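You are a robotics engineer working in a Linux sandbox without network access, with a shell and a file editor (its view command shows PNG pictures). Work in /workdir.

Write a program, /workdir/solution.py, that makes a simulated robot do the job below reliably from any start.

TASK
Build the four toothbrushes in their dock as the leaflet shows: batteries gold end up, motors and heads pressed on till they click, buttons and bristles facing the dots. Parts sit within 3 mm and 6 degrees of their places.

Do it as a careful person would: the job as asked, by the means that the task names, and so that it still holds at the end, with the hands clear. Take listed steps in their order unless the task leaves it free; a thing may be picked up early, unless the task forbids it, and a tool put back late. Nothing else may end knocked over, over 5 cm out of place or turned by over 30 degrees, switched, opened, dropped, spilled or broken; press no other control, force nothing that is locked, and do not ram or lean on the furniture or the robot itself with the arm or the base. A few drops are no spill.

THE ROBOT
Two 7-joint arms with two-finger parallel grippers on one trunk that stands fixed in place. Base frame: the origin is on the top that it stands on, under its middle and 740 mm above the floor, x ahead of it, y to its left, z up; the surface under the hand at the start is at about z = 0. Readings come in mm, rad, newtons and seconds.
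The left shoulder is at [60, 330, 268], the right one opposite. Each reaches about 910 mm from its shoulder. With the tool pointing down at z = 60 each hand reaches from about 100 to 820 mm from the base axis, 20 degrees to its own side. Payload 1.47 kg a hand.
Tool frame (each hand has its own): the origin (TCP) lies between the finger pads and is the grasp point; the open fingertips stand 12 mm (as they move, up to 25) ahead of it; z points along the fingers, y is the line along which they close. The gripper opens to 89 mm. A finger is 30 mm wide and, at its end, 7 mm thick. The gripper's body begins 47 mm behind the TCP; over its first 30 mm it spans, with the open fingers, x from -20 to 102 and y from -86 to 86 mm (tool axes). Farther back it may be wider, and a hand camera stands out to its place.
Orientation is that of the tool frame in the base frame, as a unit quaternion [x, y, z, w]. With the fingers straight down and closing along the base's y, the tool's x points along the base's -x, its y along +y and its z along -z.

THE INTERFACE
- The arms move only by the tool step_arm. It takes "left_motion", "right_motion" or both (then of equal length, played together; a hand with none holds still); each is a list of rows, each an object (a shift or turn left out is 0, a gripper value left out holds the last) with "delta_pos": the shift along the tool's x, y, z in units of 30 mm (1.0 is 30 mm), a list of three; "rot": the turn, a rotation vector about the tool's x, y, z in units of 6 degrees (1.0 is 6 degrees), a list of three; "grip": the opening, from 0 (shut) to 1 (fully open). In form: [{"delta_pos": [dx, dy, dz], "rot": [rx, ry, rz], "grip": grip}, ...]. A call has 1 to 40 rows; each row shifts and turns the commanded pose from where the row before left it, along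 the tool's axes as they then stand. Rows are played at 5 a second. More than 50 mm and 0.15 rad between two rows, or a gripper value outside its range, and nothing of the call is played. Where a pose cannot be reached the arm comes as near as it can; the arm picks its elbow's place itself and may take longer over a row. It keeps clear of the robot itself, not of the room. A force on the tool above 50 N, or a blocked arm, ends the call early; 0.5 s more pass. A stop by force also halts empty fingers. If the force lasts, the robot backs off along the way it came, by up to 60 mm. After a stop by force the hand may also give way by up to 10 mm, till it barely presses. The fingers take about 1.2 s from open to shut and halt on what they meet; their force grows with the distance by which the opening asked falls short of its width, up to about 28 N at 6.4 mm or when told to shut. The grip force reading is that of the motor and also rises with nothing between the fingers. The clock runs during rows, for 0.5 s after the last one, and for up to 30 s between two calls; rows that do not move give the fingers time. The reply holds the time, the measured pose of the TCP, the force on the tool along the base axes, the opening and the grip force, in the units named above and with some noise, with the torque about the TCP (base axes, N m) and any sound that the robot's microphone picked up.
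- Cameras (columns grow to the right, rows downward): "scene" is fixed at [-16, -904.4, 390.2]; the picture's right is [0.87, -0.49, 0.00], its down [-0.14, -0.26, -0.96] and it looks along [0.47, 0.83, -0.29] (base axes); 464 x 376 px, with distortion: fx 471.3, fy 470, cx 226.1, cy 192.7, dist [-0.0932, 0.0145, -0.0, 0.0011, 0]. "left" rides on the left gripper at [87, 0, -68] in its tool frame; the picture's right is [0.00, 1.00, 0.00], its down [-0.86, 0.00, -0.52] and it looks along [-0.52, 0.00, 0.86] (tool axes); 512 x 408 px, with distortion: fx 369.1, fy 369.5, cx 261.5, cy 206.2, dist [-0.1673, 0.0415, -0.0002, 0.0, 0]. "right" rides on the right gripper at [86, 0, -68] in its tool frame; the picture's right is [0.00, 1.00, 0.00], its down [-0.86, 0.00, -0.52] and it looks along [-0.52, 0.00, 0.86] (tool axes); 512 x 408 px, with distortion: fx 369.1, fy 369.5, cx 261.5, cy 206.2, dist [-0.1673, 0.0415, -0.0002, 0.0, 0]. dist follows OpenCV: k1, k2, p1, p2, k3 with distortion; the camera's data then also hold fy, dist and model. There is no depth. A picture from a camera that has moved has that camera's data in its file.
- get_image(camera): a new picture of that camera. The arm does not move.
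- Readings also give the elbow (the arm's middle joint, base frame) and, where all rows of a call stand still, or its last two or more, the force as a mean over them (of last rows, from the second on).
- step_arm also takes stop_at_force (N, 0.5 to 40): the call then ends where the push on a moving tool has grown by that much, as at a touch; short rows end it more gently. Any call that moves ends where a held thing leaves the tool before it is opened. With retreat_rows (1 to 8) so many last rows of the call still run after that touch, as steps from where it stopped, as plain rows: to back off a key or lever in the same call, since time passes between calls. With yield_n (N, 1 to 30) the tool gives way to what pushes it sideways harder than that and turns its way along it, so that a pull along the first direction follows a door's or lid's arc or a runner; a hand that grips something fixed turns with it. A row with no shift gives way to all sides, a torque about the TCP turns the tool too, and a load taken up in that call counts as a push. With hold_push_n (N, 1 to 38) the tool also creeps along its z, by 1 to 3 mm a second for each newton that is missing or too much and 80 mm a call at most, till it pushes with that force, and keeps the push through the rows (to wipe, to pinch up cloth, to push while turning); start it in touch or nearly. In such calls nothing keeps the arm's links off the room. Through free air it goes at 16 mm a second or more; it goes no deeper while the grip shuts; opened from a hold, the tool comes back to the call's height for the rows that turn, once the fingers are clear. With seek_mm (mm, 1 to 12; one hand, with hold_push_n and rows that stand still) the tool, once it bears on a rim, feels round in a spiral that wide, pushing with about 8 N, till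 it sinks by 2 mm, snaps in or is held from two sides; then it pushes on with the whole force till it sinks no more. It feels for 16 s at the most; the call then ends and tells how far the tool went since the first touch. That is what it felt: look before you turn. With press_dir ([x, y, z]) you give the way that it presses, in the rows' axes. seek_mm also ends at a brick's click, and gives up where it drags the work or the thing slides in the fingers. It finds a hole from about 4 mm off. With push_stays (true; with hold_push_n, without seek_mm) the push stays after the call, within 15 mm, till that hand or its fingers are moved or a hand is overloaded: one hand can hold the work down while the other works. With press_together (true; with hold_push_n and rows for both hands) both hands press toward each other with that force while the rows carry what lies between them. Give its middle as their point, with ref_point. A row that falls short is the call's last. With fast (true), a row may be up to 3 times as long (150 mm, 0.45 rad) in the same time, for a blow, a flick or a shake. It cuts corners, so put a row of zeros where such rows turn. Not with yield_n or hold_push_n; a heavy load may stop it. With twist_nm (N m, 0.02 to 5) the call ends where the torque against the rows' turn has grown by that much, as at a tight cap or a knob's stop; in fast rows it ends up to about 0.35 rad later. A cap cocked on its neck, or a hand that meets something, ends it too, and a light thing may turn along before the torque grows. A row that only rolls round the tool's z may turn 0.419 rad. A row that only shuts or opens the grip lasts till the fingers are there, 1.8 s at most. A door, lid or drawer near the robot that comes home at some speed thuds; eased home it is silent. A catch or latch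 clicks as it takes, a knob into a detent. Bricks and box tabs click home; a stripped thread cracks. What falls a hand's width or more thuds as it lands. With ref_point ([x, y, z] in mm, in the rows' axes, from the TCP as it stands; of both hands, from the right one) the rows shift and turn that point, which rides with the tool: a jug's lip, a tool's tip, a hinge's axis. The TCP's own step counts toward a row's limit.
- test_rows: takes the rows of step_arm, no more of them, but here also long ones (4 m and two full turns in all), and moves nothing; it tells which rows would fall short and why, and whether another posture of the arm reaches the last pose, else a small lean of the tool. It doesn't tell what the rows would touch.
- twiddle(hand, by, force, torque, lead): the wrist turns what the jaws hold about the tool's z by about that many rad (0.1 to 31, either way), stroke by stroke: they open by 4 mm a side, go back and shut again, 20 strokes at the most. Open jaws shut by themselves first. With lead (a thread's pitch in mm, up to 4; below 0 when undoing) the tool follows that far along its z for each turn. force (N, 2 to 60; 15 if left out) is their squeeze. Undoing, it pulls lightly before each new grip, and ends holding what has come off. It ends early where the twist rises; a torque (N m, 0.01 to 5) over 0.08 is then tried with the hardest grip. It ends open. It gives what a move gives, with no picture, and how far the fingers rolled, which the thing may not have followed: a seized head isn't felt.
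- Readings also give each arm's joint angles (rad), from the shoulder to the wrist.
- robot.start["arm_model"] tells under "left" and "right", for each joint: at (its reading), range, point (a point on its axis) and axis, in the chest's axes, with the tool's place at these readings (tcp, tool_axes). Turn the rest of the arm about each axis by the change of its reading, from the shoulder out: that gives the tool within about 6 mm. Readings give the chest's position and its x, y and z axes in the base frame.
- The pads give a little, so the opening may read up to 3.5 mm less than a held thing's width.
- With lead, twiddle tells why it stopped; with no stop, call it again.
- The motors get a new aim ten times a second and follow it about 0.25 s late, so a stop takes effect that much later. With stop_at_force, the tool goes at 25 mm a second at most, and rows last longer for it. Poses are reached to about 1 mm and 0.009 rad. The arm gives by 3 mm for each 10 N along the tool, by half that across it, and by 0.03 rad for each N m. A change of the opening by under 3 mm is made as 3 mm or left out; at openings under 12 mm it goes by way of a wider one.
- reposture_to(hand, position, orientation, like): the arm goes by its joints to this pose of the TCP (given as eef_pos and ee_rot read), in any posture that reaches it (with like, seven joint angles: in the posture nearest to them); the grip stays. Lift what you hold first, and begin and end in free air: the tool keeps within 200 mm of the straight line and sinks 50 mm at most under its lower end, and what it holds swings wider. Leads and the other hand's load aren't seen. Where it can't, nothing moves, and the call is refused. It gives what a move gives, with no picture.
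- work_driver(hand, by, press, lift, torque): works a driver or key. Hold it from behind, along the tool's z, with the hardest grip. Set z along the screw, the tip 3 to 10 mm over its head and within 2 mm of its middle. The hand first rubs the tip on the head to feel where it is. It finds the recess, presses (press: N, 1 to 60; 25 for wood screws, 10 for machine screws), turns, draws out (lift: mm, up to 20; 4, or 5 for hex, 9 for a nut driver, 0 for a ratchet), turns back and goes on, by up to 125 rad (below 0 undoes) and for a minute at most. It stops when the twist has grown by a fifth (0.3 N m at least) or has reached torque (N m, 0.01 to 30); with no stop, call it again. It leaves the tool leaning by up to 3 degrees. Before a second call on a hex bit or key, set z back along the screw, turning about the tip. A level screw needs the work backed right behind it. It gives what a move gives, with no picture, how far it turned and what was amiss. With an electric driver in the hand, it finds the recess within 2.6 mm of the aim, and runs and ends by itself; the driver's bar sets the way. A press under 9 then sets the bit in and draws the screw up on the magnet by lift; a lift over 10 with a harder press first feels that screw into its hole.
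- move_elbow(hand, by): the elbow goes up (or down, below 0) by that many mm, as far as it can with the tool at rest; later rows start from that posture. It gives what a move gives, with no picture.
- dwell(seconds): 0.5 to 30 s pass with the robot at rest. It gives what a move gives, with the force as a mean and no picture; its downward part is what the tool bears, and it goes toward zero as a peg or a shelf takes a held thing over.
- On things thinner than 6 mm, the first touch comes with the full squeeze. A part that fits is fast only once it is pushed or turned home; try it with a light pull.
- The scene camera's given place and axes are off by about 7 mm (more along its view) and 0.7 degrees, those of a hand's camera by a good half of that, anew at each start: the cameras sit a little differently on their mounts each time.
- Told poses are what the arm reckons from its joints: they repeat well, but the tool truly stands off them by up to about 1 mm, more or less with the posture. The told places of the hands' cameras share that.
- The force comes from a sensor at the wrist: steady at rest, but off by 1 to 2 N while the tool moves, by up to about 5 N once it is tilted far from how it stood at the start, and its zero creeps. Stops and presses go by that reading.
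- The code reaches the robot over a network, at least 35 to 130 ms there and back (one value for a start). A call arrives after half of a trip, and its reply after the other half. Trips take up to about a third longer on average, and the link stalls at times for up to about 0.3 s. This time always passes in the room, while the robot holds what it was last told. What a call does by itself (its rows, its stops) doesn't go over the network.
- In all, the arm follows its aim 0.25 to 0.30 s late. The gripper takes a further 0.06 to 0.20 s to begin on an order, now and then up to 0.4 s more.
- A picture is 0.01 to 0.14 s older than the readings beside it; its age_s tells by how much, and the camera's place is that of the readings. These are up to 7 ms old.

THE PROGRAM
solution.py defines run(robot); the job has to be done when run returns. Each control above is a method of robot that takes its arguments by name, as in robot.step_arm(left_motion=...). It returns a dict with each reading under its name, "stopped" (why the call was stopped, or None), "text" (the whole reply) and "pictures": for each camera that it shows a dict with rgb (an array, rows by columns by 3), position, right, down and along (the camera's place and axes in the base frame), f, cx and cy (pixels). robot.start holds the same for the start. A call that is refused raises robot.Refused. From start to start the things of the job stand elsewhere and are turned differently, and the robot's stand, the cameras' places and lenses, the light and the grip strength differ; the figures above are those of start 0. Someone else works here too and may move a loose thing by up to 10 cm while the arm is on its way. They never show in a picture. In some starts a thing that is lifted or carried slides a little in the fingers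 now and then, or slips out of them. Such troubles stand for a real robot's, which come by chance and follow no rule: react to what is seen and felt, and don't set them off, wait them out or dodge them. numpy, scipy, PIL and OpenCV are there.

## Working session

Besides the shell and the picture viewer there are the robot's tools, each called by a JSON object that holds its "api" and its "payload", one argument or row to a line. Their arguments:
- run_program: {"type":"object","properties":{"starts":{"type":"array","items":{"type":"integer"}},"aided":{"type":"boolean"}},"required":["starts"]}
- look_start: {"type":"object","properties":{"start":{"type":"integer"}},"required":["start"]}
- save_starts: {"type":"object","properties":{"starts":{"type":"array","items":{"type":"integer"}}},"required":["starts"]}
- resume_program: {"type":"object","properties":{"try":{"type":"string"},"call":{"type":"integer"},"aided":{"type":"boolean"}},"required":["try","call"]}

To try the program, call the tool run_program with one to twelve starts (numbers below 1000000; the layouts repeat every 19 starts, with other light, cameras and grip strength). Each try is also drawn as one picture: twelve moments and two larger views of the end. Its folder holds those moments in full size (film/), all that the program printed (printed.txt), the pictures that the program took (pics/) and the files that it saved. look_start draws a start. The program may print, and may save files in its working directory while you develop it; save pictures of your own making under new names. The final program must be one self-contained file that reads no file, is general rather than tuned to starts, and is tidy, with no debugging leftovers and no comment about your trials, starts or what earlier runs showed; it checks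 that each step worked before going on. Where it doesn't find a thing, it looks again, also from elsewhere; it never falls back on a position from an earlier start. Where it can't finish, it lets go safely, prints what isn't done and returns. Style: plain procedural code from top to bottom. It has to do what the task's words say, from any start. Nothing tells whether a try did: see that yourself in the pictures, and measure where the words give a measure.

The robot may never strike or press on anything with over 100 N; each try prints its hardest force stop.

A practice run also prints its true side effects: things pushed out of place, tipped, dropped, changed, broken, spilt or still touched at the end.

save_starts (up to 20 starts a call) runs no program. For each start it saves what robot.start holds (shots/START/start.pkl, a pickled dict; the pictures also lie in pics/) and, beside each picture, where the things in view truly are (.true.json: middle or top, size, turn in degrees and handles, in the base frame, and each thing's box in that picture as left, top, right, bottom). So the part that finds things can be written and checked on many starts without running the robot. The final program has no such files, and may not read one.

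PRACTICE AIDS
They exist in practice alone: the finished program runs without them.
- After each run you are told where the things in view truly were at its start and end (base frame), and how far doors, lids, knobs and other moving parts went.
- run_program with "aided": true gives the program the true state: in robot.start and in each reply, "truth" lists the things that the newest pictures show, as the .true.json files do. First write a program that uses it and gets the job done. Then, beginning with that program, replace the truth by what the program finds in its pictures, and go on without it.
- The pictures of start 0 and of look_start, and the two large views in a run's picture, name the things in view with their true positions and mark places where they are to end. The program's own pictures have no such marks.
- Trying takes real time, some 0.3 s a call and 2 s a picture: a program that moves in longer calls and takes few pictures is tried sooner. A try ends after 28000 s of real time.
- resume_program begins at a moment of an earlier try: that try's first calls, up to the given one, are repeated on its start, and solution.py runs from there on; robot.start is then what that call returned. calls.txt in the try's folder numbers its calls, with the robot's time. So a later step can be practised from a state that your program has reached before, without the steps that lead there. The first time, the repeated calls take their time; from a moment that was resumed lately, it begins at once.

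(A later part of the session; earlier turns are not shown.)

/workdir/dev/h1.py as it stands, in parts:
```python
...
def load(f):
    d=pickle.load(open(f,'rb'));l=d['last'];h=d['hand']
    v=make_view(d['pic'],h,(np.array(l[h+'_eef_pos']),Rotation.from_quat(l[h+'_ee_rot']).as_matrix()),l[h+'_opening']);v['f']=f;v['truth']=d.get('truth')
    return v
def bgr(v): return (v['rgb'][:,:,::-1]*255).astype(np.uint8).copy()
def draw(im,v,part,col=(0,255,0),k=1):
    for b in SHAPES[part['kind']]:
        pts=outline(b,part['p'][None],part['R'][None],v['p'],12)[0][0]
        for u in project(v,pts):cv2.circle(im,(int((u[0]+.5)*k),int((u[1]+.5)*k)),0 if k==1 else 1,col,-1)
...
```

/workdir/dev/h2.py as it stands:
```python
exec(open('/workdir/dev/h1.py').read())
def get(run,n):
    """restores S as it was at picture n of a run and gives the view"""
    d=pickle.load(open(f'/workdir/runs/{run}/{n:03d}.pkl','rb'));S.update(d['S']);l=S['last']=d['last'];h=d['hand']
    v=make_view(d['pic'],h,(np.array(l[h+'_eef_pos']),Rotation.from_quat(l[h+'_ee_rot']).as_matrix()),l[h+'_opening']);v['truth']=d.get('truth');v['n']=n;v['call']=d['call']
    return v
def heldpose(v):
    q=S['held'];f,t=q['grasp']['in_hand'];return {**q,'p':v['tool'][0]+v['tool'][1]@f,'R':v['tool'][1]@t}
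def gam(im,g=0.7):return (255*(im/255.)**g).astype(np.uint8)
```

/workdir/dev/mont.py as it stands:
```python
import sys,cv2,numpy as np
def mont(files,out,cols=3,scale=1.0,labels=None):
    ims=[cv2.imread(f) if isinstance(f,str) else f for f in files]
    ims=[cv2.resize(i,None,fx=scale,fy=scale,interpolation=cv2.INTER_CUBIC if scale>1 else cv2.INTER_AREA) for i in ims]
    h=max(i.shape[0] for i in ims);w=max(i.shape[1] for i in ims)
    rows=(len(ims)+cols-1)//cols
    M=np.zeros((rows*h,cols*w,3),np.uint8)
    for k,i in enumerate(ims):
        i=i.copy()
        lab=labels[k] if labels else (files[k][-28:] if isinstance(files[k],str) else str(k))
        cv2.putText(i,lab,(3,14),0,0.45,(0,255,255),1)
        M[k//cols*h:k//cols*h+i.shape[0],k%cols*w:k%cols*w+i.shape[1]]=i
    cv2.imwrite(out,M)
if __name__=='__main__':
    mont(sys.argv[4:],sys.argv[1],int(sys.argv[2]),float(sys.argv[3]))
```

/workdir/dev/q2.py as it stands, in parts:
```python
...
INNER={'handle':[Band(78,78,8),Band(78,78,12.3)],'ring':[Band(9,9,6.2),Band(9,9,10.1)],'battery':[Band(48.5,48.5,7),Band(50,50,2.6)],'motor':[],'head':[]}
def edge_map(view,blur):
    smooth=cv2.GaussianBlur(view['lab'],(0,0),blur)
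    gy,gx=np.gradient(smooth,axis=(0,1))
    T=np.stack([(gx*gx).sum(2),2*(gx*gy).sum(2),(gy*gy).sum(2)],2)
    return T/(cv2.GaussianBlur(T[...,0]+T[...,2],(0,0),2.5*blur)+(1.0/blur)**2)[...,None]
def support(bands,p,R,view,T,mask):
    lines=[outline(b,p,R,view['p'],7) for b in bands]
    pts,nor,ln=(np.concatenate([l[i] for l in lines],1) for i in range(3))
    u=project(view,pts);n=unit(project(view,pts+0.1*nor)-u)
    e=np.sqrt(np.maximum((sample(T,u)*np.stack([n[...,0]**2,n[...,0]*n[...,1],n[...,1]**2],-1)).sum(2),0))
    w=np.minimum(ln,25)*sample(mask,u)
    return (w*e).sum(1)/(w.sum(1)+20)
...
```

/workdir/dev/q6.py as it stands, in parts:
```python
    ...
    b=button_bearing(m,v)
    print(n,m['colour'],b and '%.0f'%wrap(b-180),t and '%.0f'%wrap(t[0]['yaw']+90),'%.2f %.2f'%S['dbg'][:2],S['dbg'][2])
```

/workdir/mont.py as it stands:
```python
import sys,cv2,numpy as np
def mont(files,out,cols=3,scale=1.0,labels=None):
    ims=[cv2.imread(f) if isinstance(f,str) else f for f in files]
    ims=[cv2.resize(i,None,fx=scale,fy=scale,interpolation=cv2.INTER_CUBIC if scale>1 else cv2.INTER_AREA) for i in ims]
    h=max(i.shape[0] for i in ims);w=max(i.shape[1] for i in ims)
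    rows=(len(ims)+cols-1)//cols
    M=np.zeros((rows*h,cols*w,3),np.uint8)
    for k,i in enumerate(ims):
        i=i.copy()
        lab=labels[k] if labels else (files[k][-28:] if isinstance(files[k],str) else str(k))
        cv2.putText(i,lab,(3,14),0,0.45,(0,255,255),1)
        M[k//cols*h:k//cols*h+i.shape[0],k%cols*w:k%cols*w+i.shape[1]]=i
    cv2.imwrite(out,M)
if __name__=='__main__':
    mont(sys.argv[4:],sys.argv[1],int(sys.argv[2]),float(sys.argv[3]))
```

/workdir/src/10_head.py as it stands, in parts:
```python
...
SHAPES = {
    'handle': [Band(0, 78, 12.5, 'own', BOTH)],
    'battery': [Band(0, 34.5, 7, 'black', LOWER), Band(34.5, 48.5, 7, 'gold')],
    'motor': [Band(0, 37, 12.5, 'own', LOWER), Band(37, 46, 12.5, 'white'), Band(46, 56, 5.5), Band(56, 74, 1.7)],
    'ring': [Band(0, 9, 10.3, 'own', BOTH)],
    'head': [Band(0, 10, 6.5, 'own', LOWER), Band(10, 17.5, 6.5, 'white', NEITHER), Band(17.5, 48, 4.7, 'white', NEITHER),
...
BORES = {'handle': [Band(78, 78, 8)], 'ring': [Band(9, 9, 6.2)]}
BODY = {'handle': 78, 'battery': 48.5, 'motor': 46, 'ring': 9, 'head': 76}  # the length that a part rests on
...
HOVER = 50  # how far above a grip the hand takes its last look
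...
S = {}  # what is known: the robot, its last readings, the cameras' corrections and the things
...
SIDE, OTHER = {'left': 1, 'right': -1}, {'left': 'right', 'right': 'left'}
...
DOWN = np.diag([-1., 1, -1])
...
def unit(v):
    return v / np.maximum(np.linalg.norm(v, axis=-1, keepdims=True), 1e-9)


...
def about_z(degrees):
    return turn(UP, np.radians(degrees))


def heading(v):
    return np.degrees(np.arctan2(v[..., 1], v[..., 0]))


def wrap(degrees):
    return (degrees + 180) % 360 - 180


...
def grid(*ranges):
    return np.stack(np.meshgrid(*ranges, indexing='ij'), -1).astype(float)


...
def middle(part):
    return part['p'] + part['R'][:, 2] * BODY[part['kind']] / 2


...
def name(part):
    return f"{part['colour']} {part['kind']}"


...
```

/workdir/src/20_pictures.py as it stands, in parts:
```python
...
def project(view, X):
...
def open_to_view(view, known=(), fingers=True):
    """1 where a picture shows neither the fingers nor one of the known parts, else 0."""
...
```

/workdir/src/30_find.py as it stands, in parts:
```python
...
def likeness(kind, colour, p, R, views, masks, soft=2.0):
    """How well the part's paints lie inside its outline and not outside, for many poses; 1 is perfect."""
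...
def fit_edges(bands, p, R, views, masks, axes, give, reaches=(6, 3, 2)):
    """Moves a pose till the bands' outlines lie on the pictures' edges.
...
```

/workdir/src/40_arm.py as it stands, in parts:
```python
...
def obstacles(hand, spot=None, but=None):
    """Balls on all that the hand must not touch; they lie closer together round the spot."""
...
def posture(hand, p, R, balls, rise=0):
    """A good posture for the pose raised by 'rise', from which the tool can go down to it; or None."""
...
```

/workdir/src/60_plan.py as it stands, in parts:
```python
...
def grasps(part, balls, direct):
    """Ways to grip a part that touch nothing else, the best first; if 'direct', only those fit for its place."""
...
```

```bash
cd /workdir && awk '/install green ring/{c++} c==1' runs/016_start40/log.txt | head -24 | cut -c1-250; echo; awk '/install green ring/{c++} c==1' runs/016_start50/log.txt | head -12| cut -c1-250; grep REFUSED runs/015_start38/log.txt | cut -c1-20,70-250 | head -20; cat dev/g1.py dev/g2.py
```

```text
[1026|142] > install green ring
[1026|142]  > inspect green ring
[1044|145]   refine green ring (view,view,view) -> None score 0.58 mid [ 190.6 -370.1   16.4] tilt 0 head 0 T[0.4 0.1 0.6] tilt 0 yaw 95.0
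[1046|145]   REFUSED reposture_to it found no way there; nothing moved [-1.07, -1.14, 0.3, 2.63, 0.3, 1.84, 0.13] [-1.51, -1.55, 0.62, 2.58, 0.41, 2.02, 1.6] [195.4, -377.0, 275.4] [192.85, -369.49, 275.0]
[1047|145]   REFUSED reposture_to it found no way there; nothing moved [-1.07, -1.1, 0.27, 2.52, 0.27, 1.91, 0.14] [-1.56, -1.48, 0.57, 2.47, 0.35, 2.06, 1.57] [195.4, -377.5, 309.6] [192.85, -369.49, 310.0]
[1050|145]   TROUBLE pick there is no way to grip the green ring
[1050|145]  TROUBLE install there is no way to grip the green ring
[1050|145] > install purple ring
[1050|145]  > inspect purple ring
[1070|148]   refine purple ring (view,view,view) -> None score 0.54 mid [ 196.6 -222.1   16.4] tilt 0 head 0 T[0.4 0.1 0.6] tilt 0 yaw 86.0
[1077|149]   refine purple ring (view) 1 -> None score 0.54 mid [ 196.5 -222.3   16.4] tilt 0 head 0 T[0.5 0.3 0.6] tilt 0 yaw 86.0
[1077|149]   shows purple ring (view) -> 0.50 
[1081|149]  pick purple ring -> (right,True) in_hand [-9.1  0.  27.1] axis [ 14.8   0.  -55.3] cost 3.0 R(yaw 60.0 pitch 15.0) op 20.7
[1081|149]  > insert right purple ring
[1086|150]   fit_held purple ring view -> 0.51 d [0.  0.1 0. ] T[ 0.1 -0.1  0.3] tilt 0 yaw 26.0 vs 0
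[1086|150]   fit_dock (view) -> True 
[1086|150]   fit_target purple ring view [ 279.5 -109.9    0. ] -> [ 278.5 -109.9    0. ] 
[1090|151]   fit_held purple ring view -> 0.49 d [0.  0.1 0. ] T[0.6 0.1 0.7] tilt 0 yaw 26.0 vs 0
[1090|151]   fit_target purple ring view [ 278.5 -109.9    0. ] -> [ 278.4 -110.1    0. ] 
[1098|151]  let_go right purple ring docked -> None [ 279.3 -110.2  144.1] tilt 0.1
[1100|152]   shows purple ring (view) -> 0.00 
[1100|152]   seated purple ring [-0.2 -0.3 -1.2] 0.93 0.0
[1100|152]  check_seated right purple ring -> None  T[0.7 0.2 0.5] tilt 0 yaw 26.0
[1100|152] > install red ring

[919|141] > install green ring
[919|141]  > inspect green ring
[938|144]   refine green ring (view,view,view) -> None score 0.62 mid [ 142.5 -235.9    4.4] tilt 0 head 0 T[ 0.5 -0.1  0.6] tilt 0 yaw -52.0
[938|144]   TROUBLE pick there is no way to grip the green ring
[938|144]  TROUBLE install there is no way to grip the green ring
[938|144] > install purple ring
[938|144]  > inspect purple ring
[951|147]   refine purple ring (view,view,view) -> None score 0.59 mid [ 305.6 -158.5   16.4] tilt 0 head 0 T[ 0.4 -0.5  0.6] tilt 0 yaw 125.0
[958|148]   refine purple ring (view) 1 -> None score 0.59 mid [ 305.4 -158.3   16.4] tilt 0 head 0 T[ 0.6 -0.7  0.6] tilt 0 yaw 125.0
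[958|148]   shows purple ring (view) -> 0.50 
[966|148]  pick purple ring -> (right,True) in_hand [ 0.   0.  25.7] axis [  0.    0.  -57.3] cost 0.3 R(yaw 0.0 pitch 0.0) op 20.4
[966|148]  > insert right purple ring
[642|106]   REFUSED  [0.35, 0.06, -0.16, 2.2, -2.5, -0.54, 2.0] [0.82, -0.17, -0.08, 2.5, -1.94, 0.23, 0.56] [449.8, -136.4, 170.4] [406.22, 10.6, 202.48]
[643|106]   REFUSED  [0.38, 0.02, -0.16, 2.12, -2.62, -0.62, 2.15] [0.83, -0.21, -0.08, 2.46, -1.98, 0.2, 0.61] [450.4, -136.4, 204.2] [405.27, 30.0, 242.3]
[644|106]   REFUSED  [0.39, -0.01, -0.14, 2.04, -2.7, -0.71, 2.27] [0.84, -0.28, -0.07, 2.41, -1.99, 0.17, 0.6] [450.6, -136.2, 240.4] [404.68, 48.94, 300.08]
[645|106]   REFUSED  [0.39, -0.03, -0.13, 1.96, -2.76, -0.8, 2.35] [0.69, -0.23, -0.08, 2.22, -2.24, -0.17, 1.17] [450.0, -136.8, 275.3] [425.58, 37.59, 337.02]
[647|106]   REFUSED  [0.72, -0.24, -0.08, 2.1, -2.41, -0.22, 1.36] [0.99, -0.46, -0.02, 2.41, -1.7, 0.46, -0.06] [422.5, 51.0, 387.4] [378.12, 61.78, 407.95]
[647|106]   REFUSED  [0.72, -0.24, -0.08, 2.1, -2.41, -0.22, 1.36] [1.01, -0.47, -0.02, 2.36, -1.76, 0.48, -0.01] [422.5, 51.0, 387.4] [378.15, 67.95, 447.25]
[647|106]   REFUSED  [0.72, -0.24, -0.08, 2.1, -2.41, -0.22, 1.36] [1.01, -0.48, -0.02, 2.32, -1.74, 0.51, -0.05] [422.5, 51.0, 387.4] [382.12, 66.52, 474.39]
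[648|106]   REFUSED  [0.44, -0.24, 0.18, 2.01, -2.44, -0.32, 1.43] [0.87, -0.48, 0.11, 2.24, -1.74, 0.48, -0.06] [422.2, 51.6, 415.2] [377.54, 75.04, 527.55]
[649|106]   REFUSED  [0.24, -0.24, 0.36, 1.88, -2.52, -0.43, 1.56] [0.77, -0.48, 0.2, 2.13, -1.77, 0.45, -0.03] [422.5, 50.6, 449.1] [366.71, 86.88, 587.96]
[649|106]   REFUSED  [0.24, -0.24, 0.36, 1.88, -2.52, -0.43, 1.56] [0.8, -0.22, 0.18, 2.25, -1.84, 0.39, 0.39] [422.5, 50.6, 449.1] [390.87, 123.79, 373.73]
[649|106]   REFUSED  [0.24, -0.24, 0.36, 1.88, -2.52, -0.43, 1.56] [0.8, -0.22, 0.18, 2.25, -1.84, 0.39, 0.39] [422.5, 50.6, 449.1] [390.87, 123.79, 373.73]
[649|106]   REFUSED  [0.24, -0.24, 0.36, 1.88, -2.52, -0.43, 1.56] [0.8, -0.22, 0.18, 2.25, -1.84, 0.39, 0.39] [422.5, 50.6, 449.1] [390.87, 123.79, 373.73]
[649|106]   REFUSED  [0.24, -0.24, 0.36, 1.88, -2.52, -0.43, 1.56] [0.8, -0.24, 0.18, 2.25, -1.83, 0.4, 0.37] [422.5, 50.6, 449.1] [390.78, 122.04, 388.28]
[649|106]   REFUSED  [0.24, -0.24, 0.36, 1.88, -2.52, -0.43, 1.56] [0.8, -0.28, 0.18, 2.24, -1.81, 0.43, 0.32] [422.5, 50.6, 449.1] [390.7, 118.3, 419.83]
[649|106]   REFUSED  [0.24, -0.24, 0.36, 1.88, -2.52, -0.43, 1.56] [0.8, -0.32, 0.19, 2.22, -1.8, 0.45, 0.27] [422.5, 50.6, 449.1] [390.78, 114.7, 450.72]
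[1214|181]   REFUSEDd [0.47, -0.84, 0.54, 2.61, 0.49, 1.24, -2.58] [0.14, -1.53, 1.0, 3.0, 0.95, 1.41, -2.88] [175.7, -54.6, 241.2] [201.14, -157.82, 135.81]
[1214|181]   REFUSEDd [0.47, -0.84, 0.54, 2.61, 0.49, 1.24, -2.58] [0.14, -1.53, 1.0, 3.0, 0.95, 1.41, -2.88] [175.7, -54.6, 241.2] [201.14, -157.82, 135.81]
[1283|191]   REFUSEDd [0.39, -1.27, 0.02, 2.88, 0.08, 1.58, 0.01] [1.06, -1.49, -0.42, 2.86, -0.42, 1.74, -0.82] [187.3, -256.4, 219.2] [196.92, -281.7, 221.39]
[1283|191]   REFUSEDd [0.39, -1.27, 0.02, 2.88, 0.08, 1.58, 0.01] [1.09, -1.46, -0.36, 2.82, -0.36, 1.75, -0.81] [187.3, -256.4, 219.2] [190.85, -274.52, 238.47]
exec(open('/workdir/dev/h1.py').read())
st=pickle.load(open('/workdir/shots/0/start.pkl','rb'))
def park(h):pass
for s in map(int,sys.argv[1:]):
    parts,leaf,cl=pickle.load(open(f'/workdir/v/found{s}.pkl','rb'))
    S.update(dock=(dockof(s),np.eye(3)),board=(dockof(s)+[32,0,-36],np.eye(3)),cloths=cl,leaflet=leaf,parts=parts,held=None,model=st['arm_model'],chest=np.array(st['chest position']),last=dict(st))
    for h in SIDE:S['last'][h+'_joint angles']=posture(h,np.array([300.,430*SIDE[h],380]),about_z(30*SIDE[h])@DOWN,np.array([[0,0,-500,0.]]))
    out=[];t0=time.time()
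    for i,q in enumerate(parts):
        q['hole']=i%4
    for q in parts:
        if q['kind'] in('ring','handle') and tilt_of(q)>91:turn_over(q)
        w=next(ways_to_take(q),None)
        if w is None:out.append(f"{q['kind'][0]}NONE{middle(q).round()}t{tilt_of(q):.0f}")
        else:
            h,g,d=w;pitch=np.degrees(np.arcsin(g['R'][2,0]))
            if not d or g['cost']>(7 if q['kind']=='motor' else 2):out.append(f"{q['kind'][:2]}:{h[0]}{'' if d else ' RELAY'} c{g['cost']:.1f} p{pitch:.0f} l{lean_to_stand(g['in_hand']):.0f} t{tilt_of(q):.0f}")
        q.update(state='docked',p=place_of(q,PLACES[q['kind']].seat),R=about_z(180))
    print(s-19,'%.0fs'%(time.time()-t0),' | '.join(out),flush=True)
import sys
s=int(sys.argv[1]);idx=list(map(int,sys.argv[2:]));sys.argv=['']
exec(open('/workdir/dev/g1.py').read())
parts,leaf,cl=pickle.load(open(f'/workdir/v/found{s}.pkl','rb'))
S.update(dock=(dockof(s),np.eye(3)),board=(dockof(s)+[32,0,-36],np.eye(3)),cloths=cl,leaflet=leaf,parts=parts,held=None,model=st['arm_model'],chest=np.array(st['chest position']),last=dict(st))
for h in SIDE:S['last'][h+'_joint angles']=posture(h,np.array([300.,430*SIDE[h],380]),about_z(30*SIDE[h])@DOWN,np.array([[0,0,-500,0.]]))
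for i,q in enumerate(parts):
    q['hole']=i%4
    if i in idx:
        h=nearer_hand(middle(q));print(name(q),middle(q),'axis',heading(q['R'][:,2]).round(),'tilt',tilt_of(q),h)
        balls=obstacles(h,middle(q));around=obstacles(h,place_of(q,100),q)
        for d in(True,False):
            for g in grasps(q,balls,d)[:5]:
                P=posture(h,g['p'],g['R'],balls,HOVER)
                print(d,'c%.1f'%g['cost'],'yaw',heading(g['R'][:,1]).round()-90,'pitch',np.degrees(np.arcsin(g['R'][2,0])).round(),'lean',lean_to_stand(g['in_hand']).round(),P,next((dock_poses if d else rest_poses)(h,q,g,around),[None])[0])
    if i<max(idx) and i not in idx:q.update(state='docked',p=place_of(q,PLACES[q['kind']].seat),R=about_z(180))
```

```bash
cd /workdir && export OMP_NUM_THREADS=1 OPENBLAS_NUM_THREADS=1; cat > dev/g3.py <<'EOF'
exec(open('/workdir/dev/h2.py').read())
Q=[]
for f in glob.glob('/workdir/runs/01[56]*/*.pkl')[::3]:
    l=pickle.load(open(f,'rb'))['last'];Q+=[l[h+'_joint angles'] for h in SIDE]
Q=np.array(Q);print(Q.min(0),Q.max(0));print(np.unique(Q[Q[:,1]<-1.1].round(1),axis=0)[:,:6])
for run,n in(('016_start50',144),('016_start40',145)):
    get(run,n);q=[p for p in S['parts'] if name(p)=='green ring'][0]
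    for h in SIDE:S['last'][h+'_joint angles']=posture(h,np.array([300.,430*SIDE[h],380]),about_z(30*SIDE[h])@DOWN,np.array([[0,0,-500,0.]]))
    for h in SIDE:
        balls=obstacles(h,middle(q))
        for d in(True,False):
            G=grasps(q,balls,d);print(run,h,d,len(G));k=0
            for i,g in enumerate(G):
                P=posture(h,g['p'],g['R'],balls,HOVER)
                if P is not None:
                    k+=1
                    if k<6:print('  ',i,'c%.1f'%g['cost'],'yaw',wrap(heading(g['R'][:,1]).round()-90),'pitch',np.degrees(np.arcsin(g['R'][2,0])).round(),P)
EOF
python3 dev/g3.py
```

```text
[-1.79 -1.77 -1.2   0.89 -1.41 -1.14 -2.97] [2.44 0.93 1.02 3.06 2.19 1.99 3.07]
[[-1.  -1.2  0.5  3.   0.5  1.5]
 [ 0.3 -1.2  0.5  3.   0.7  1.4]
 [ 1.  -1.1 -0.8  3.  -0.7  1.2]
 [ 1.4 -1.8 -1.   3.  -0.9  1.7]
 [ 1.9 -1.7 -1.2  3.  -1.2  1.7]
 [ 2.  -1.7 -1.   3.  -0.9  2. ]
 [ 2.  -1.7 -1.   3.  -0.8  2. ]]
016_start50 left True 46
   0 c0.3 yaw 0.0 pitch 0.0 [ 1.43  0.52  0.    1.79 -0.    0.83 -1.71]
   1 c0.4 yaw -15.0 pitch 0.0 [ 1.43  0.52  0.    1.79 -0.    0.83 -1.98]
   2 c0.5 yaw -45.0 pitch 0.0 [ 1.43  0.52  0.    1.79 -0.    0.83 -2.5 ]
   3 c0.5 yaw -60.0 pitch 0.0 [ 1.43  0.52  0.    1.79 -0.    0.83 -2.76]
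   4 c0.5 yaw -75.0 pitch 0.0 [ 0.95  0.59  0.55  1.78 -0.39  0.88 -2.77]
016_start50 left False 106
   0 c0.4 yaw 0.0 pitch 0.0 [ 1.43  0.52  0.    1.79 -0.    0.83 -1.71]
   1 c0.5 yaw -15.0 pitch 0.0 [ 1.43  0.52  0.    1.79 -0.    0.83 -1.98]
   2 c0.6 yaw -45.0 pitch 0.0 [ 1.43  0.52  0.    1.79 -0.    0.83 -2.5 ]
   3 c0.6 yaw -60.0 pitch 0.0 [ 1.43  0.52  0.    1.79 -0.    0.83 -2.76]
   4 c0.6 yaw -75.0 pitch 0.0 [ 0.95  0.59  0.55  1.78 -0.39  0.88 -2.77]
016_start50 right True 46
016_start50 right False 106
   42 c3.4 yaw 0.0 pitch 30.0 [ 0.45 -0.59 -0.    3.02  0.24  1.19 -2.83]
   43 c3.5 yaw 15.0 pitch 30.0 [ 0.96 -0.58 -0.46  2.99 -0.06  1.18 -2.73]
   44 c3.5 yaw -15.0 pitch 30.0 [-0.8  -1.53  1.25  2.95  1.04  2.08  2.73]
   45 c3.5 yaw -30.0 pitch 30.0 [-0.88 -1.64  1.22  3.    1.09  2.2   2.86]
   46 c3.5 yaw 30.0 pitch 30.0 [ 1.1  -0.54 -0.46  2.96 -0.12  1.19 -2.83]
016_start40 left True 48
   0 c0.6 yaw 90.0 pitch 0.0 [ 1.39  1.1  -0.    0.75 -0.    1.29 -0.18]
   1 c0.6 yaw -90.0 pitch 0.0 [ 1.58  1.15 -0.51  0.73  0.48  1.34  2.81]
   2 c0.6 yaw 30.0 pitch 0.0 [ 1.39  1.1  -0.    0.75 -0.    1.3  -1.23]
   3 c0.7 yaw 150.0 pitch 0.0 [ 1.39  1.1  -0.    0.75 -0.    1.29  0.86]
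   4 c0.7 yaw 165.0 pitch 0.0 [ 1.39  1.1  -0.    0.75 -0.    1.29  1.12]
016_start40 left False 96
   0 c0.7 yaw 90.0 pitch 0.0 [ 1.39  1.1  -0.    0.75 -0.    1.29 -0.18]
   1 c0.7 yaw -90.0 pitch 0.0 [ 1.58  1.15 -0.51  0.73  0.48  1.34  2.81]
   2 c0.7 yaw 30.0 pitch 0.0 [ 1.39  1.1  -0.    0.75 -0.    1.29 -1.23]
   3 c0.8 yaw 150.0 pitch 0.0 [ 1.39  1.1  -0.    0.75 -0.    1.29  0.86]
   4 c0.8 yaw 165.0 pitch 0.0 [ 1.39  1.1  -0.    0.75 -0.    1.29  1.12]
016_start40 right True 48
   19 c1.8 yaw 15.0 pitch 15.0 [-1.15 -1.76  1.22  3.01  0.99  1.87  1.79]
   22 c1.9 yaw 60.0 pitch 15.0 [ 1.8  -1.17 -1.24  2.97  2.11 -1.46  0.55]
   24 c1.9 yaw 75.0 pitch 15.0 [ 1.86 -1.26 -1.22  3.03  2.07 -1.54  0.42]
   26 c2.0 yaw 90.0 pitch -15.0 [-2.37 -1.14  1.24  2.95 -2.12 -1.42  2.57]
   27 c2.0 yaw -90.0 pitch 15.0 [-2.37 -1.14  1.24  2.95 -2.12 -1.43 -0.57]
016_start40 right False 96
   16 c1.9 yaw 15.0 pitch 15.0 [-1.15 -1.76  1.22  3.01  0.99  1.87  1.79]
   22 c2.0 yaw 60.0 pitch 15.0 [ 1.8  -1.17 -1.24  2.97  2.11 -1.46  0.55]
   24 c2.0 yaw 75.0 pitch 15.0 [ 1.86 -1.26 -1.22  3.03  2.07 -1.54  0.42]
   26 c2.0 yaw 90.0 pitch -15.0 [-2.37 -1.14  1.24  2.95 -2.12 -1.42  2.57]
   27 c2.0 yaw -90.0 pitch 15.0 [-2.37 -1.14  1.24  2.95 -2.12 -1.43 -0.57]
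```

```bash
cd /workdir && cat dev/q2.py; cat dev/q7.py dev/q8.py; grep -hE "fit_held" runs/01[456]*/log.txt | awk '{print $3,$4,$7}' | awk '{k=$2; n[k]++; s[k]+=$3; if(!(k in m)||$3<m[k])m[k]=$3} END{for(k in n)print k,n[k],s[k]/n[k],m[k]}'; grep -E "fit_held.*OFF" runs/01[456]*/log.txt | cut -c1-170
```

```text
exec(open('/workdir/dev/h2.py').read())
INNER={'handle':[Band(78,78,8),Band(78,78,12.3)],'ring':[Band(9,9,6.2),Band(9,9,10.1)],'battery':[Band(48.5,48.5,7),Band(50,50,2.6)],'motor':[],'head':[]}
def edge_map(view,blur):
    smooth=cv2.GaussianBlur(view['lab'],(0,0),blur)
    gy,gx=np.gradient(smooth,axis=(0,1))
    T=np.stack([(gx*gx).sum(2),2*(gx*gy).sum(2),(gy*gy).sum(2)],2)
    return T/(cv2.GaussianBlur(T[...,0]+T[...,2],(0,0),2.5*blur)+(1.0/blur)**2)[...,None]
def support(bands,p,R,view,T,mask):
    lines=[outline(b,p,R,view['p'],7) for b in bands]
    pts,nor,ln=(np.concatenate([l[i] for l in lines],1) for i in range(3))
    u=project(view,pts);n=unit(project(view,pts+0.1*nor)-u)
    e=np.sqrt(np.maximum((sample(T,u)*np.stack([n[...,0]**2,n[...,0]*n[...,1],n[...,1]**2],-1)).sum(2),0))
    w=np.minimum(ln,25)*sample(mask,u)
    return (w*e).sum(1)/(w.sum(1)+20)
if __name__=='__main__':
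  ims=[];L=[]
  for n in map(int,sys.argv[2:]):
    v=get(sys.argv[1],n);q=heldpose(v);k=q['kind'];bands=SHAPES[k]+INNER[k]
    tp,tR=v['tool'];p,R=q['p'],q['R'];mask=open_to_view(v,fingers=False)
    pivot=p+R[:,2]*(GRIPS[k].low+GRIPS[k].high)/2
    def slid(x):
        spin=turn(tR[:,1],np.radians(x[:,3]))
        return pivot+spin@(p-pivot)+x[:,:3]@tR.T,spin@R
    t0=time.time()
    x=grid(np.arange(-12,12.1,1.5),[0],np.arange(-12,21,1.5),np.arange(-30,31,4)).reshape(-1,4)+[0.7,0,0.7,0]
    T=edge_map(v,3);sc=np.concatenate([support(bands,*slid(c),v,T,mask) for c in np.array_split(x,6)])
    x=np.r_[np.zeros((1,4)),x[np.argsort(-sc)[:30]]]
    for blur,sp in((2,1),(1.2,0.4)):
        T=edge_map(v,blur)
        x,sc=climb(lambda r:support(bands,*slid(r),v,T,mask),x,np.tile([sp,0.6*sp,sp,2*sp],(len(x),1)),6)
    b=sc.argmax();far=np.linalg.norm((x-x[b])/[1,9,1,2],axis=1)>4
    j=np.argmax(sc*far)
    print(n,k,'prior-climb',x[0].round(1),'%.2f'%sc[0],'best',x[b].round(1),'%.2f'%sc[b],'other',x[j].round(1),'%.2f'%sc[j],'t %.1f'%(time.time()-t0))
    im=gam(bgr(v));(pp,),(RR,)=slid(x[b][None])
    im=cv2.resize(im,None,fx=2,fy=2,interpolation=cv2.INTER_CUBIC)
    for bb in bands:
        for u in project(v,outline(bb,pp[None],RR[None],v['p'],10)[0][0]):cv2.circle(im,(int(2*u[0]+1),int(2*u[1]+1)),1,(0,255,0),-1)
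    ims.append(im[300:,390:660]);L.append(str(n))
  mont(ims,'v/a.png',7,1,L)
exec(open('/workdir/dev/h2.py').read())
ims=[];L=[]
for a in sys.argv[2:]:
    r,n=a.split(':');r=glob.glob(f'/workdir/runs/*{r}')[-1].split('/')[-1]
    v=get(r,int(n));im=gam(bgr(v),0.85)
    for q in S['parts']:
        if q['state'] in('loose','docked') and ((q['p']-v['p'])@v['R'][:,2])>20:draw(im,v,q)
    if S['held']:draw(im,v,heldpose(v),(0,255,255))
    ims.append(im);L.append(a)
c=int(sys.argv[1]);mont(ims,'v/a.png',c,min(1.1,3.0/c),L)
exec(open('/workdir/dev/h2.py').read())
ims=[];L=[]
for a in sys.argv[2:]:
    r,n,*c=a.split(':');r=glob.glob(f'/workdir/runs/*{r}')[-1].split('/')[-1]
    v=get(r,int(n));im=gam(bgr(v),0.75)
    q=heldpose(v) if S['held'] else [q for q in S['parts'] if name(q)==c[0].replace('_',' ')][0]
    u=project(v,q['p']+q['R'][:,2]*BODY[q['kind']]*0.6).astype(int)
    im=cv2.copyMakeBorder(im,150,150,150,150,0)[u[1]+150-110:u[1]+150+110,u[0]+150-55:u[0]+150+55]
    ims.append(im);L.append(n)
c=int(sys.argv[1]);mont(ims,'v/a.png',c,2.2,L)
battery 56 0.383571 0.08
motor 49 0.434082 0.21
ring 28 0.427857 0.20
head 24 0.465833 0.22
handle 57 0.39614 0.15
runs/016_start49/log.txt:[329|68]   fit_held orange handle view -> 0.38 d [-0.   0.5  0. ] T[-0.5 -0.4 -9.2] tilt 1 yaw -72.0 OFF vs 0
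runs/016_start49/log.txt:[336|69]   fit_held orange handle view -> 0.33 d [-0.   0.5 -0. ] T[-0.6 -0.3 -8.8] tilt 0 yaw -72.0 OFF vs 0
runs/016_start50/log.txt:[281|51]   fit_held teal handle view -> 0.34 d [-0.   0.4  0. ] T[ 0.7 -0.8 -6.2] tilt 0 yaw 72.0 OFF vs 0
runs/016_start50/log.txt:[288|52]   fit_held teal handle view -> 0.31 d [-0.   0.3 -0. ] T[ 0.8 -0.5 -6.1] tilt 0 yaw 72.0 OFF vs 0
```

View /workdir/start0/pics/000_scene.png

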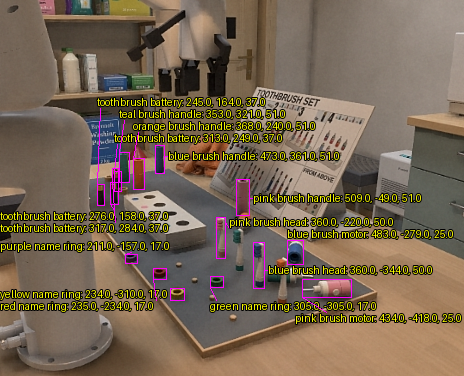

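```bash
cd /workdir && export OMP_NUM_THREADS=1 OPENBLAS_NUM_THREADS=1; cat > dev/s1.py <<'EOF'
exec(open('/workdir/dev/q2.py').read().split("if __name__")[0])
import re
def cases():
    for run in sorted(glob.glob('/workdir/runs/01[56]_*')):
        for l in open(run+'/log.txt'):
            if 'fit_held' in l:yield run.split('/')[-1],int(re.match(r'\[\d+\|(\d+)',l)[1]),l
rng=np.random.default_rng(1)
rows=[]
for run,n,l in cases():
    v=get(run,n);q=heldpose(v);k=q['kind'];bands=SHAPES[k]+BORES.get(k,[])
    tp,tR=v['tool'];mask=open_to_view(v,fingers=False)
    p,R,_=fit_edges(bands,q['p'],q['R'],[v],[mask],tR,(0.15,0.4,0.1,0.05,0.1,0),(5,3,2))
    x=grid(np.arange(-16,16.1,1),[0],np.arange(-16,16.1,1)).reshape(-1,3)
    P=p+x@tR.T;RR=np.tile(R,(len(x),1,1))
    out={}
    for blur in(1.2,2):out['e%s'%blur]=support(SHAPES[k]+INNER[k],P,RR,v,edge_map(v,blur),mask)
    out['l']=likeness(k,q['colour'],P,RR,[v],[mask],1.0)
    rows.append(dict(run=run,n=n,k=k,x=x,g0=-q['grasp']['R'][2],g1=-tR[2],off='OFF' in l,**out))
pickle.dump(rows,open('v/slide.pkl','wb'));print(len(rows))
EOF
time python3 dev/s1.py; cat > dev/s2.py <<'EOF'
exec(open('/workdir/dev/h1.py').read())
rows=pickle.load(open('v/slide.pkl','rb'))
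for key,f in(('e1.2',lambda r:r['e1.2']),('e2',lambda r:r['e2']),('l',lambda r:r['l']),('e2+l',lambda r:r['e2']+r['l']),('e1+l/2',lambda r:r['e1.2']+r['l']/2)):
    print(key)
    for k in SHAPES:
        E=[];G=[]
        for r in rows:
            if r['k']!=k:continue
            x=r['x'];s=f(r)
            # signed cone: both ways, so that the truth is in the middle
            gs=unit(np.linspace(r['g0'],r['g1'],9)*[1,0,1]);ok=np.linalg.norm(np.cross(x[:,None],gs),axis=2).min(1)<0.8
            b=np.argmax(s*ok);near=np.linalg.norm(x,axis=1)<1.5
            if r['off']:print('    real',x[b],round(s[b],2),round(s[near].max(),2));continue
            far=ok&(np.linalg.norm(x,axis=1)>4)
            E.append(np.linalg.norm(x[b]));G.append(s[near].max()-s[far].max())
        E=np.array(E);print('  ',k,len(E),'err>1.5:',(E>1.5).sum(),'>3:',(E>3).sum(),'margin',np.percentile(G,[0,10,50]).round(2))
EOF
python3 dev/s2.py
```

```text
214
e1.2
    real [ 0.  0. 10.] 1.08 0.7
    real [ 0.  0. 10.] 1.09 0.8
    real [0. 0. 7.] 0.97 0.69
    real [0. 0. 7.] 0.96 0.68
   handle 53 err>1.5: 8 >3: 4 margin [-0.57  0.09  0.21]
   battery 56 err>1.5: 11 >3: 5 margin [-0.02  0.03  0.17]
   motor 49 err>1.5: 23 >3: 8 margin [-0.18 -0.05  0.12]
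   ring 28 err>1.5: 5 >3: 1 margin [-0.07  0.2   0.4 ]
   head 24 err>1.5: 2 >3: 0 margin [0.07 0.08 0.12]
e2
    real [ 0.  0. 10.] 1.13 0.73
    real [ 0.  0. 10.] 1.17 0.83
    real [0. 0. 7.] 1.08 0.75
    real [0. 0. 7.] 1.04 0.68
   handle 53 err>1.5: 5 >3: 2 margin [-0.61  0.11  0.21]
   battery 56 err>1.5: 11 >3: 5 margin [-0.02  0.04  0.16]
   motor 49 err>1.5: 28 >3: 8 margin [-0.18 -0.11  0.09]
   ring 28 err>1.5: 7 >3: 1 margin [-0.03  0.2   0.4 ]
   head 24 err>1.5: 0 >3: 0 margin [0.03 0.04 0.07]
l
    real [ 0.  0. 10.] 0.21 0.16
    real [ 0.  0. 10.] 0.23 0.13
    real [0. 0. 7.] 0.17 0.14
    real [0. 0. 7.] 0.15 0.1
   handle 53 err>1.5: 9 >3: 0 margin [0.01 0.04 0.07]
   battery 56 err>1.5: 20 >3: 16 margin [-0.03 -0.01  0.02]
   motor 49 err>1.5: 30 >3: 23 margin [-0.12 -0.07  0.01]
   ring 28 err>1.5: 8 >3: 1 margin [-0.    0.11  0.15]
   head 24 err>1.5: 2 >3: 0 margin [0.12 0.13 0.18]
e2+l
    real [ 0.  0. 10.] 1.34 0.89
    real [ 0.  0. 10.] 1.39 0.92
    real [0. 0. 7.] 1.25 0.86
    real [0. 0. 7.] 1.19 0.76
   handle 53 err>1.5: 5 >3: 2 margin [-0.59  0.19  0.32]
   battery 56 err>1.5: 11 >3: 5 margin [-0.04  0.06  0.21]
   motor 49 err>1.5: 34 >3: 9 margin [-0.3  -0.12  0.07]
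   ring 28 err>1.5: 6 >3: 1 margin [-0.    0.38  0.62]
   head 24 err>1.5: 1 >3: 0 margin [0.21 0.28 0.32]
e1+l/2
    real [ 0.  0. 10.] 1.18 0.78
    real [ 0.  0. 10.] 1.2 0.84
    real [0. 0. 7.] 1.06 0.74
    real [0. 0. 7.] 1.04 0.72
   handle 53 err>1.5: 6 >3: 2 margin [-0.56  0.13  0.26]
   battery 56 err>1.5: 10 >3: 4 margin [-0.03  0.04  0.19]
   motor 49 err>1.5: 28 >3: 8 margin [-0.21 -0.09  0.11]
   ring 28 err>1.5: 6 >3: 1 margin [-0.05  0.31  0.53]
   head 24 err>1.5: 1 >3: 0 margin [0.15 0.21 0.23]
real	0m31.316s
user	0m29.181s
sys	0m2.481s
```

```bash
cd /workdir && export OMP_NUM_THREADS=1 OPENBLAS_NUM_THREADS=1; cat > dev/s3.py <<'EOF'
exec(open('/workdir/dev/h1.py').read())
import re
rows=pickle.load(open('v/slide.pkl','rb'))
for r in rows:
    x=r['x'];s=r['e1.2']+r['l']/2
    gs=unit(np.linspace(r['g0'],r['g1'],9)*[1,0,1]);ok=np.linalg.norm(np.cross(x[:,None],gs),axis=2).min(1)<0.8
    b=np.argmax(s*ok);near=np.linalg.norm(x,axis=1)<1.5
    if np.linalg.norm(x[b])>2.1:
        l=[l for l in open(f"runs/{r['run']}/log.txt") if f"|{r['n']}]" in l and 'fit_held' in l][0]
        print(r['run'][-2:],r['n'],r['k'],x[b][::2],'%.2f %.2f'%(s[b],s[near].max()),r['g0'][::2],r['g1'][::2],l[l.index(' T'):].strip())
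EOF
python3 dev/s3.py
```

```text
38 85 motor [-2.  2.] 1.24 1.20 [-0.5   0.87] [0.85 0.52] T[-1.2  0.3  1.1] tilt 2 yaw 169.0 vs 0
38 108 motor [0. 3.] 1.23 1.21 [-0.5   0.87] [0.86 0.5 ] T? vs 0
38 156 motor [-1.  2.] 1.07 1.06 [-0.5   0.87] [0.87 0.5 ] T[-0.5  0.3  1.5] tilt 1 yaw 170.0 vs 0
40 111 motor [1. 2.] 1.22 1.12 [-0.71  0.71] [0.68 0.73] T? vs 0
40 123 motor [-1.  2.] 1.15 1.13 [-0.38  0.92] [-0.38  0.92] T? vs 84
40 128 motor [-1.  2.] 1.11 1.06 [-0.5   0.87] [0.86 0.51] T? vs 0
40 129 motor [-1.  2.] 1.10 1.06 [-0.5   0.87] [0.86 0.51] T? vs 0
40 150 ring [-1.  2.] 1.33 1.32 [-0.26  0.97] [-0.26  0.97] T[ 0.1 -0.1  0.3] tilt 0 yaw 26.0 vs 0
40 151 ring [-1.  2.] 1.30 1.29 [-0.26  0.97] [-0.26  0.97] T[0.6 0.1 0.7] tilt 0 yaw 26.0 vs 0
41 87 battery [-1.  2.] 1.00 0.98 [-0.26  0.97] [-0.26  0.97] T[ 0.9 -0.5 -0.3] tilt 0 yaw -94.0 vs 0
42 72 handle [-1.  4.] 1.30 0.74 [-0.71  0.71] [0.71 0.71] T[ 1.3 -0.7 -1.6] tilt 1 yaw 56.0 vs 0
42 73 handle [0. 4.] 1.33 0.75 [-0.71  0.71] [0.71 0.7 ] T[ 1.2 -0.1 -1.9] tilt 1 yaw 56.0 vs 0
42 79 battery [0. 3.] 0.98 0.86 [-0.  1.] [0. 1.] T[-0.8 -0.  -2.2] tilt 0 yaw 42.0 vs 0
42 80 battery [0. 3.] 1.05 0.88 [-0.  1.] [0. 1.] T[-0.8 -0.4 -2.6] tilt 0 yaw 42.0 vs 0
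42 94 battery [ 0. 12.] 0.83 0.82 [-0.  1.] [0. 1.] T[ 0.8 -0.5  0.3] tilt 1 yaw -90.0 vs 0
42 108 motor [-2.  2.] 1.25 1.24 [-0.5   0.87] [0.85 0.53] T[0.8 0.2 2. ] tilt 2 yaw -169.0 vs 0
45 43 handle [ 0. -3.] 1.03 1.13 [-0.  1.] [-0.01  1.  ] T[1.  0.5 0.3] tilt 0 yaw 156.0 vs 0
45 71 battery [  0. -16.] 0.88 0.96 [-0.  1.] [0. 1.] T[1.7 0.1 0.6] tilt 1 yaw -90.0 vs 0
45 85 motor [-2.  2.] 1.23 1.22 [-0.5   0.87] [0.85 0.52] T[-1.1  0.4  1.9] tilt 2 yaw -169.0 vs 0
45 86 motor [-2.  2.] 1.23 1.22 [-0.5   0.87] [0.86 0.52] T[-1.1  0.4  1.6] tilt 1 yaw -169.0 vs 0
45 99 motor [-1.  2.] 1.11 1.10 [-0.5   0.87] [0.86 0.51] T[-0.7  0.1  0.6] tilt 1 yaw -169.0 vs 0
45 124 motor [-1.  4.] 1.21 1.01 [-0.87  0.5 ] [0.5  0.87] T? vs 0
45 125 motor [-1.  4.] 1.21 1.01 [-0.87  0.5 ] [0.5  0.87] T? vs 0
45 158 ring [-2.  2.] 1.38 1.38 [-0.26  0.97] [-0.9   0.07] T[ 0.4 -0.1  0.9] tilt 72 yaw -119.0 vs 72
49 38 handle [0. 3.] 1.10 0.95 [-0.  1.] [0. 1.] T[ 0.2 -0.6 -1.8] tilt 0 yaw -37.0 vs 0
49 68 handle [ 0. 10.] 1.18 0.78 [-0.  1.] [0. 1.] T[-0.5 -0.4 -9.2] tilt 1 yaw -72.0 OFF vs 0
49 69 handle [ 0. 10.] 1.20 0.84 [-0.  1.] [-0.  1.] T[-0.6 -0.3 -8.8] tilt 0 yaw -72.0 OFF vs 0
49 107 motor [-1.  6.] 0.96 0.87 [-0.71  0.71] [0.71 0.7 ] T[-0.9 -0.3 -1.7] tilt 4 yaw 169.0 vs 0
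49 108 motor [-1.  6.] 0.94 0.84 [-0.71  0.71] [0.72 0.7 ] T[-1.3 -0.3 -1.9] tilt 5 yaw 169.0 vs 0
49 120 motor [-2.  2.] 1.20 1.14 [-0.5   0.87] [0.87 0.5 ] T? vs 0
49 121 motor [-2.  2.] 1.14 1.08 [-0.5   0.87] [0.86 0.51] T? vs 1
49 133 motor [ 3. -3.] 0.86 0.83 [0.71 0.71] [-0.7   0.71] T? vs 0
49 134 motor [ 3. -3.] 0.95 0.92 [0.71 0.71] [-0.7   0.71] T? vs 0
49 159 ring [-4.  3.] 0.98 0.93 [0.26 0.97] [-0.35 -0.07] T[-0.1 -0.9  0.2] tilt 99 yaw 142.0 vs 99
50 51 handle [0. 7.] 1.06 0.74 [-0.  1.] [0. 1.] T[ 0.7 -0.8 -6.2] tilt 0 yaw 72.0 OFF vs 0
50 52 handle [0. 7.] 1.04 0.72 [-0.  1.] [0. 1.] T[ 0.8 -0.5 -6.1] tilt 0 yaw 72.0 OFF vs 0
50 58 battery [-1.  3.] 1.06 0.89 [-0.26  0.97] [-0.26  0.97] T[ 0.6 -0.2 -1.3] tilt 0 yaw -122.0 vs 0
50 59 battery [-1.  3.] 1.06 0.88 [-0.26  0.97] [-0.26  0.97] T[ 0.3  0.1 -1.8] tilt 0 yaw -122.0 vs 0
50 117 motor [ 4. -7.] 0.95 0.81 [0.5  0.87] [-0.85  0.52] T? vs 0
50 118 motor [-13.  16.] 0.93 0.77 [0.5  0.87] [-0.85  0.52] T? vs 0
50 130 motor [-1.  2.] 1.21 1.16 [-0.5   0.87] [0.86 0.51] T? vs 0
```

```bash
cd /workdir && export OMP_NUM_THREADS=1 OPENBLAS_NUM_THREADS=1; cat > dev/q11.py <<'EOF'
exec(open('/workdir/dev/h2.py').read())
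ims=[];L=[]
for a in sys.argv[2:]:
    r,n=a.split(':');r=glob.glob(f'/workdir/runs/*{r}')[-1].split('/')[-1]
    v=get(r,int(n));im=cv2.resize(gam(bgr(v),0.75),None,fx=2,fy=2,interpolation=cv2.INTER_CUBIC)
    q=heldpose(v);draw(im,v,q,(0,255,0),2)
    u=(2*project(v,q['p']+q['R'][:,2]*BODY[q['kind']]*0.6)).astype(int)
    im=cv2.copyMakeBorder(im,300,300,300,300,0)[u[1]+300-260:u[1]+300+260,u[0]+300-130:u[0]+300+130]
    ims.append(im);L.append(a[-6:])
c=int(sys.argv[1]);mont(ims,'v/a.png',c,1,L)
EOF
python3 dev/q11.py 6 015_start38:85 016_start49:107 016_start49:133 016_start50:117 016_start45:124 016_start42:94; python3 - <<'EOF'
import glob,re,collections
C=collections.defaultdict(list)
for f in sorted(glob.glob('/workdir/runs/01[56]*/log.txt')):
    cur=None
    for l in open(f):
        if '> insert' in l:cur=[l.split()[-1],0,f[-10:-8]+':'+l.split('|')[1].split(']')[0]]
        elif cur and '  stop' in l:cur[1]+=1
        elif cur and ('let_go' in l or 'TROUBLE' in l or 'press_home' in l):C[cur[0]].append(str(cur[1])+('(%s)'%cur[2] if cur[1]>2 else ''));cur=None
for k in C:print(k,' '.join(C[k]))
EOF
```

```text
handle 0 0 0 0 0 6(40:35) 1 0 0 0 0 0 1 1 4(42:39) 0 1 0 0 0 0 1 1 0 1 1 1 0 1
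battery 0 0 0 0 0 0 0 0 0 0 0 0 0 0 0 0 0 0 0 0 0 0 0 0 0 0 0 0
motor 1 7(38:106) 0 0 5(40:84) 1 10(40:109) 1 0 0 0 7(45:84) 0 7(45:110) 13(45:123) 1 0 0 0 0 0 1 1
ring 0 0 0 0 0 0 0 0 0 0 0 0 0 0 0
head 1 1 1 1 1 1 1 1 1 1 1 1
```

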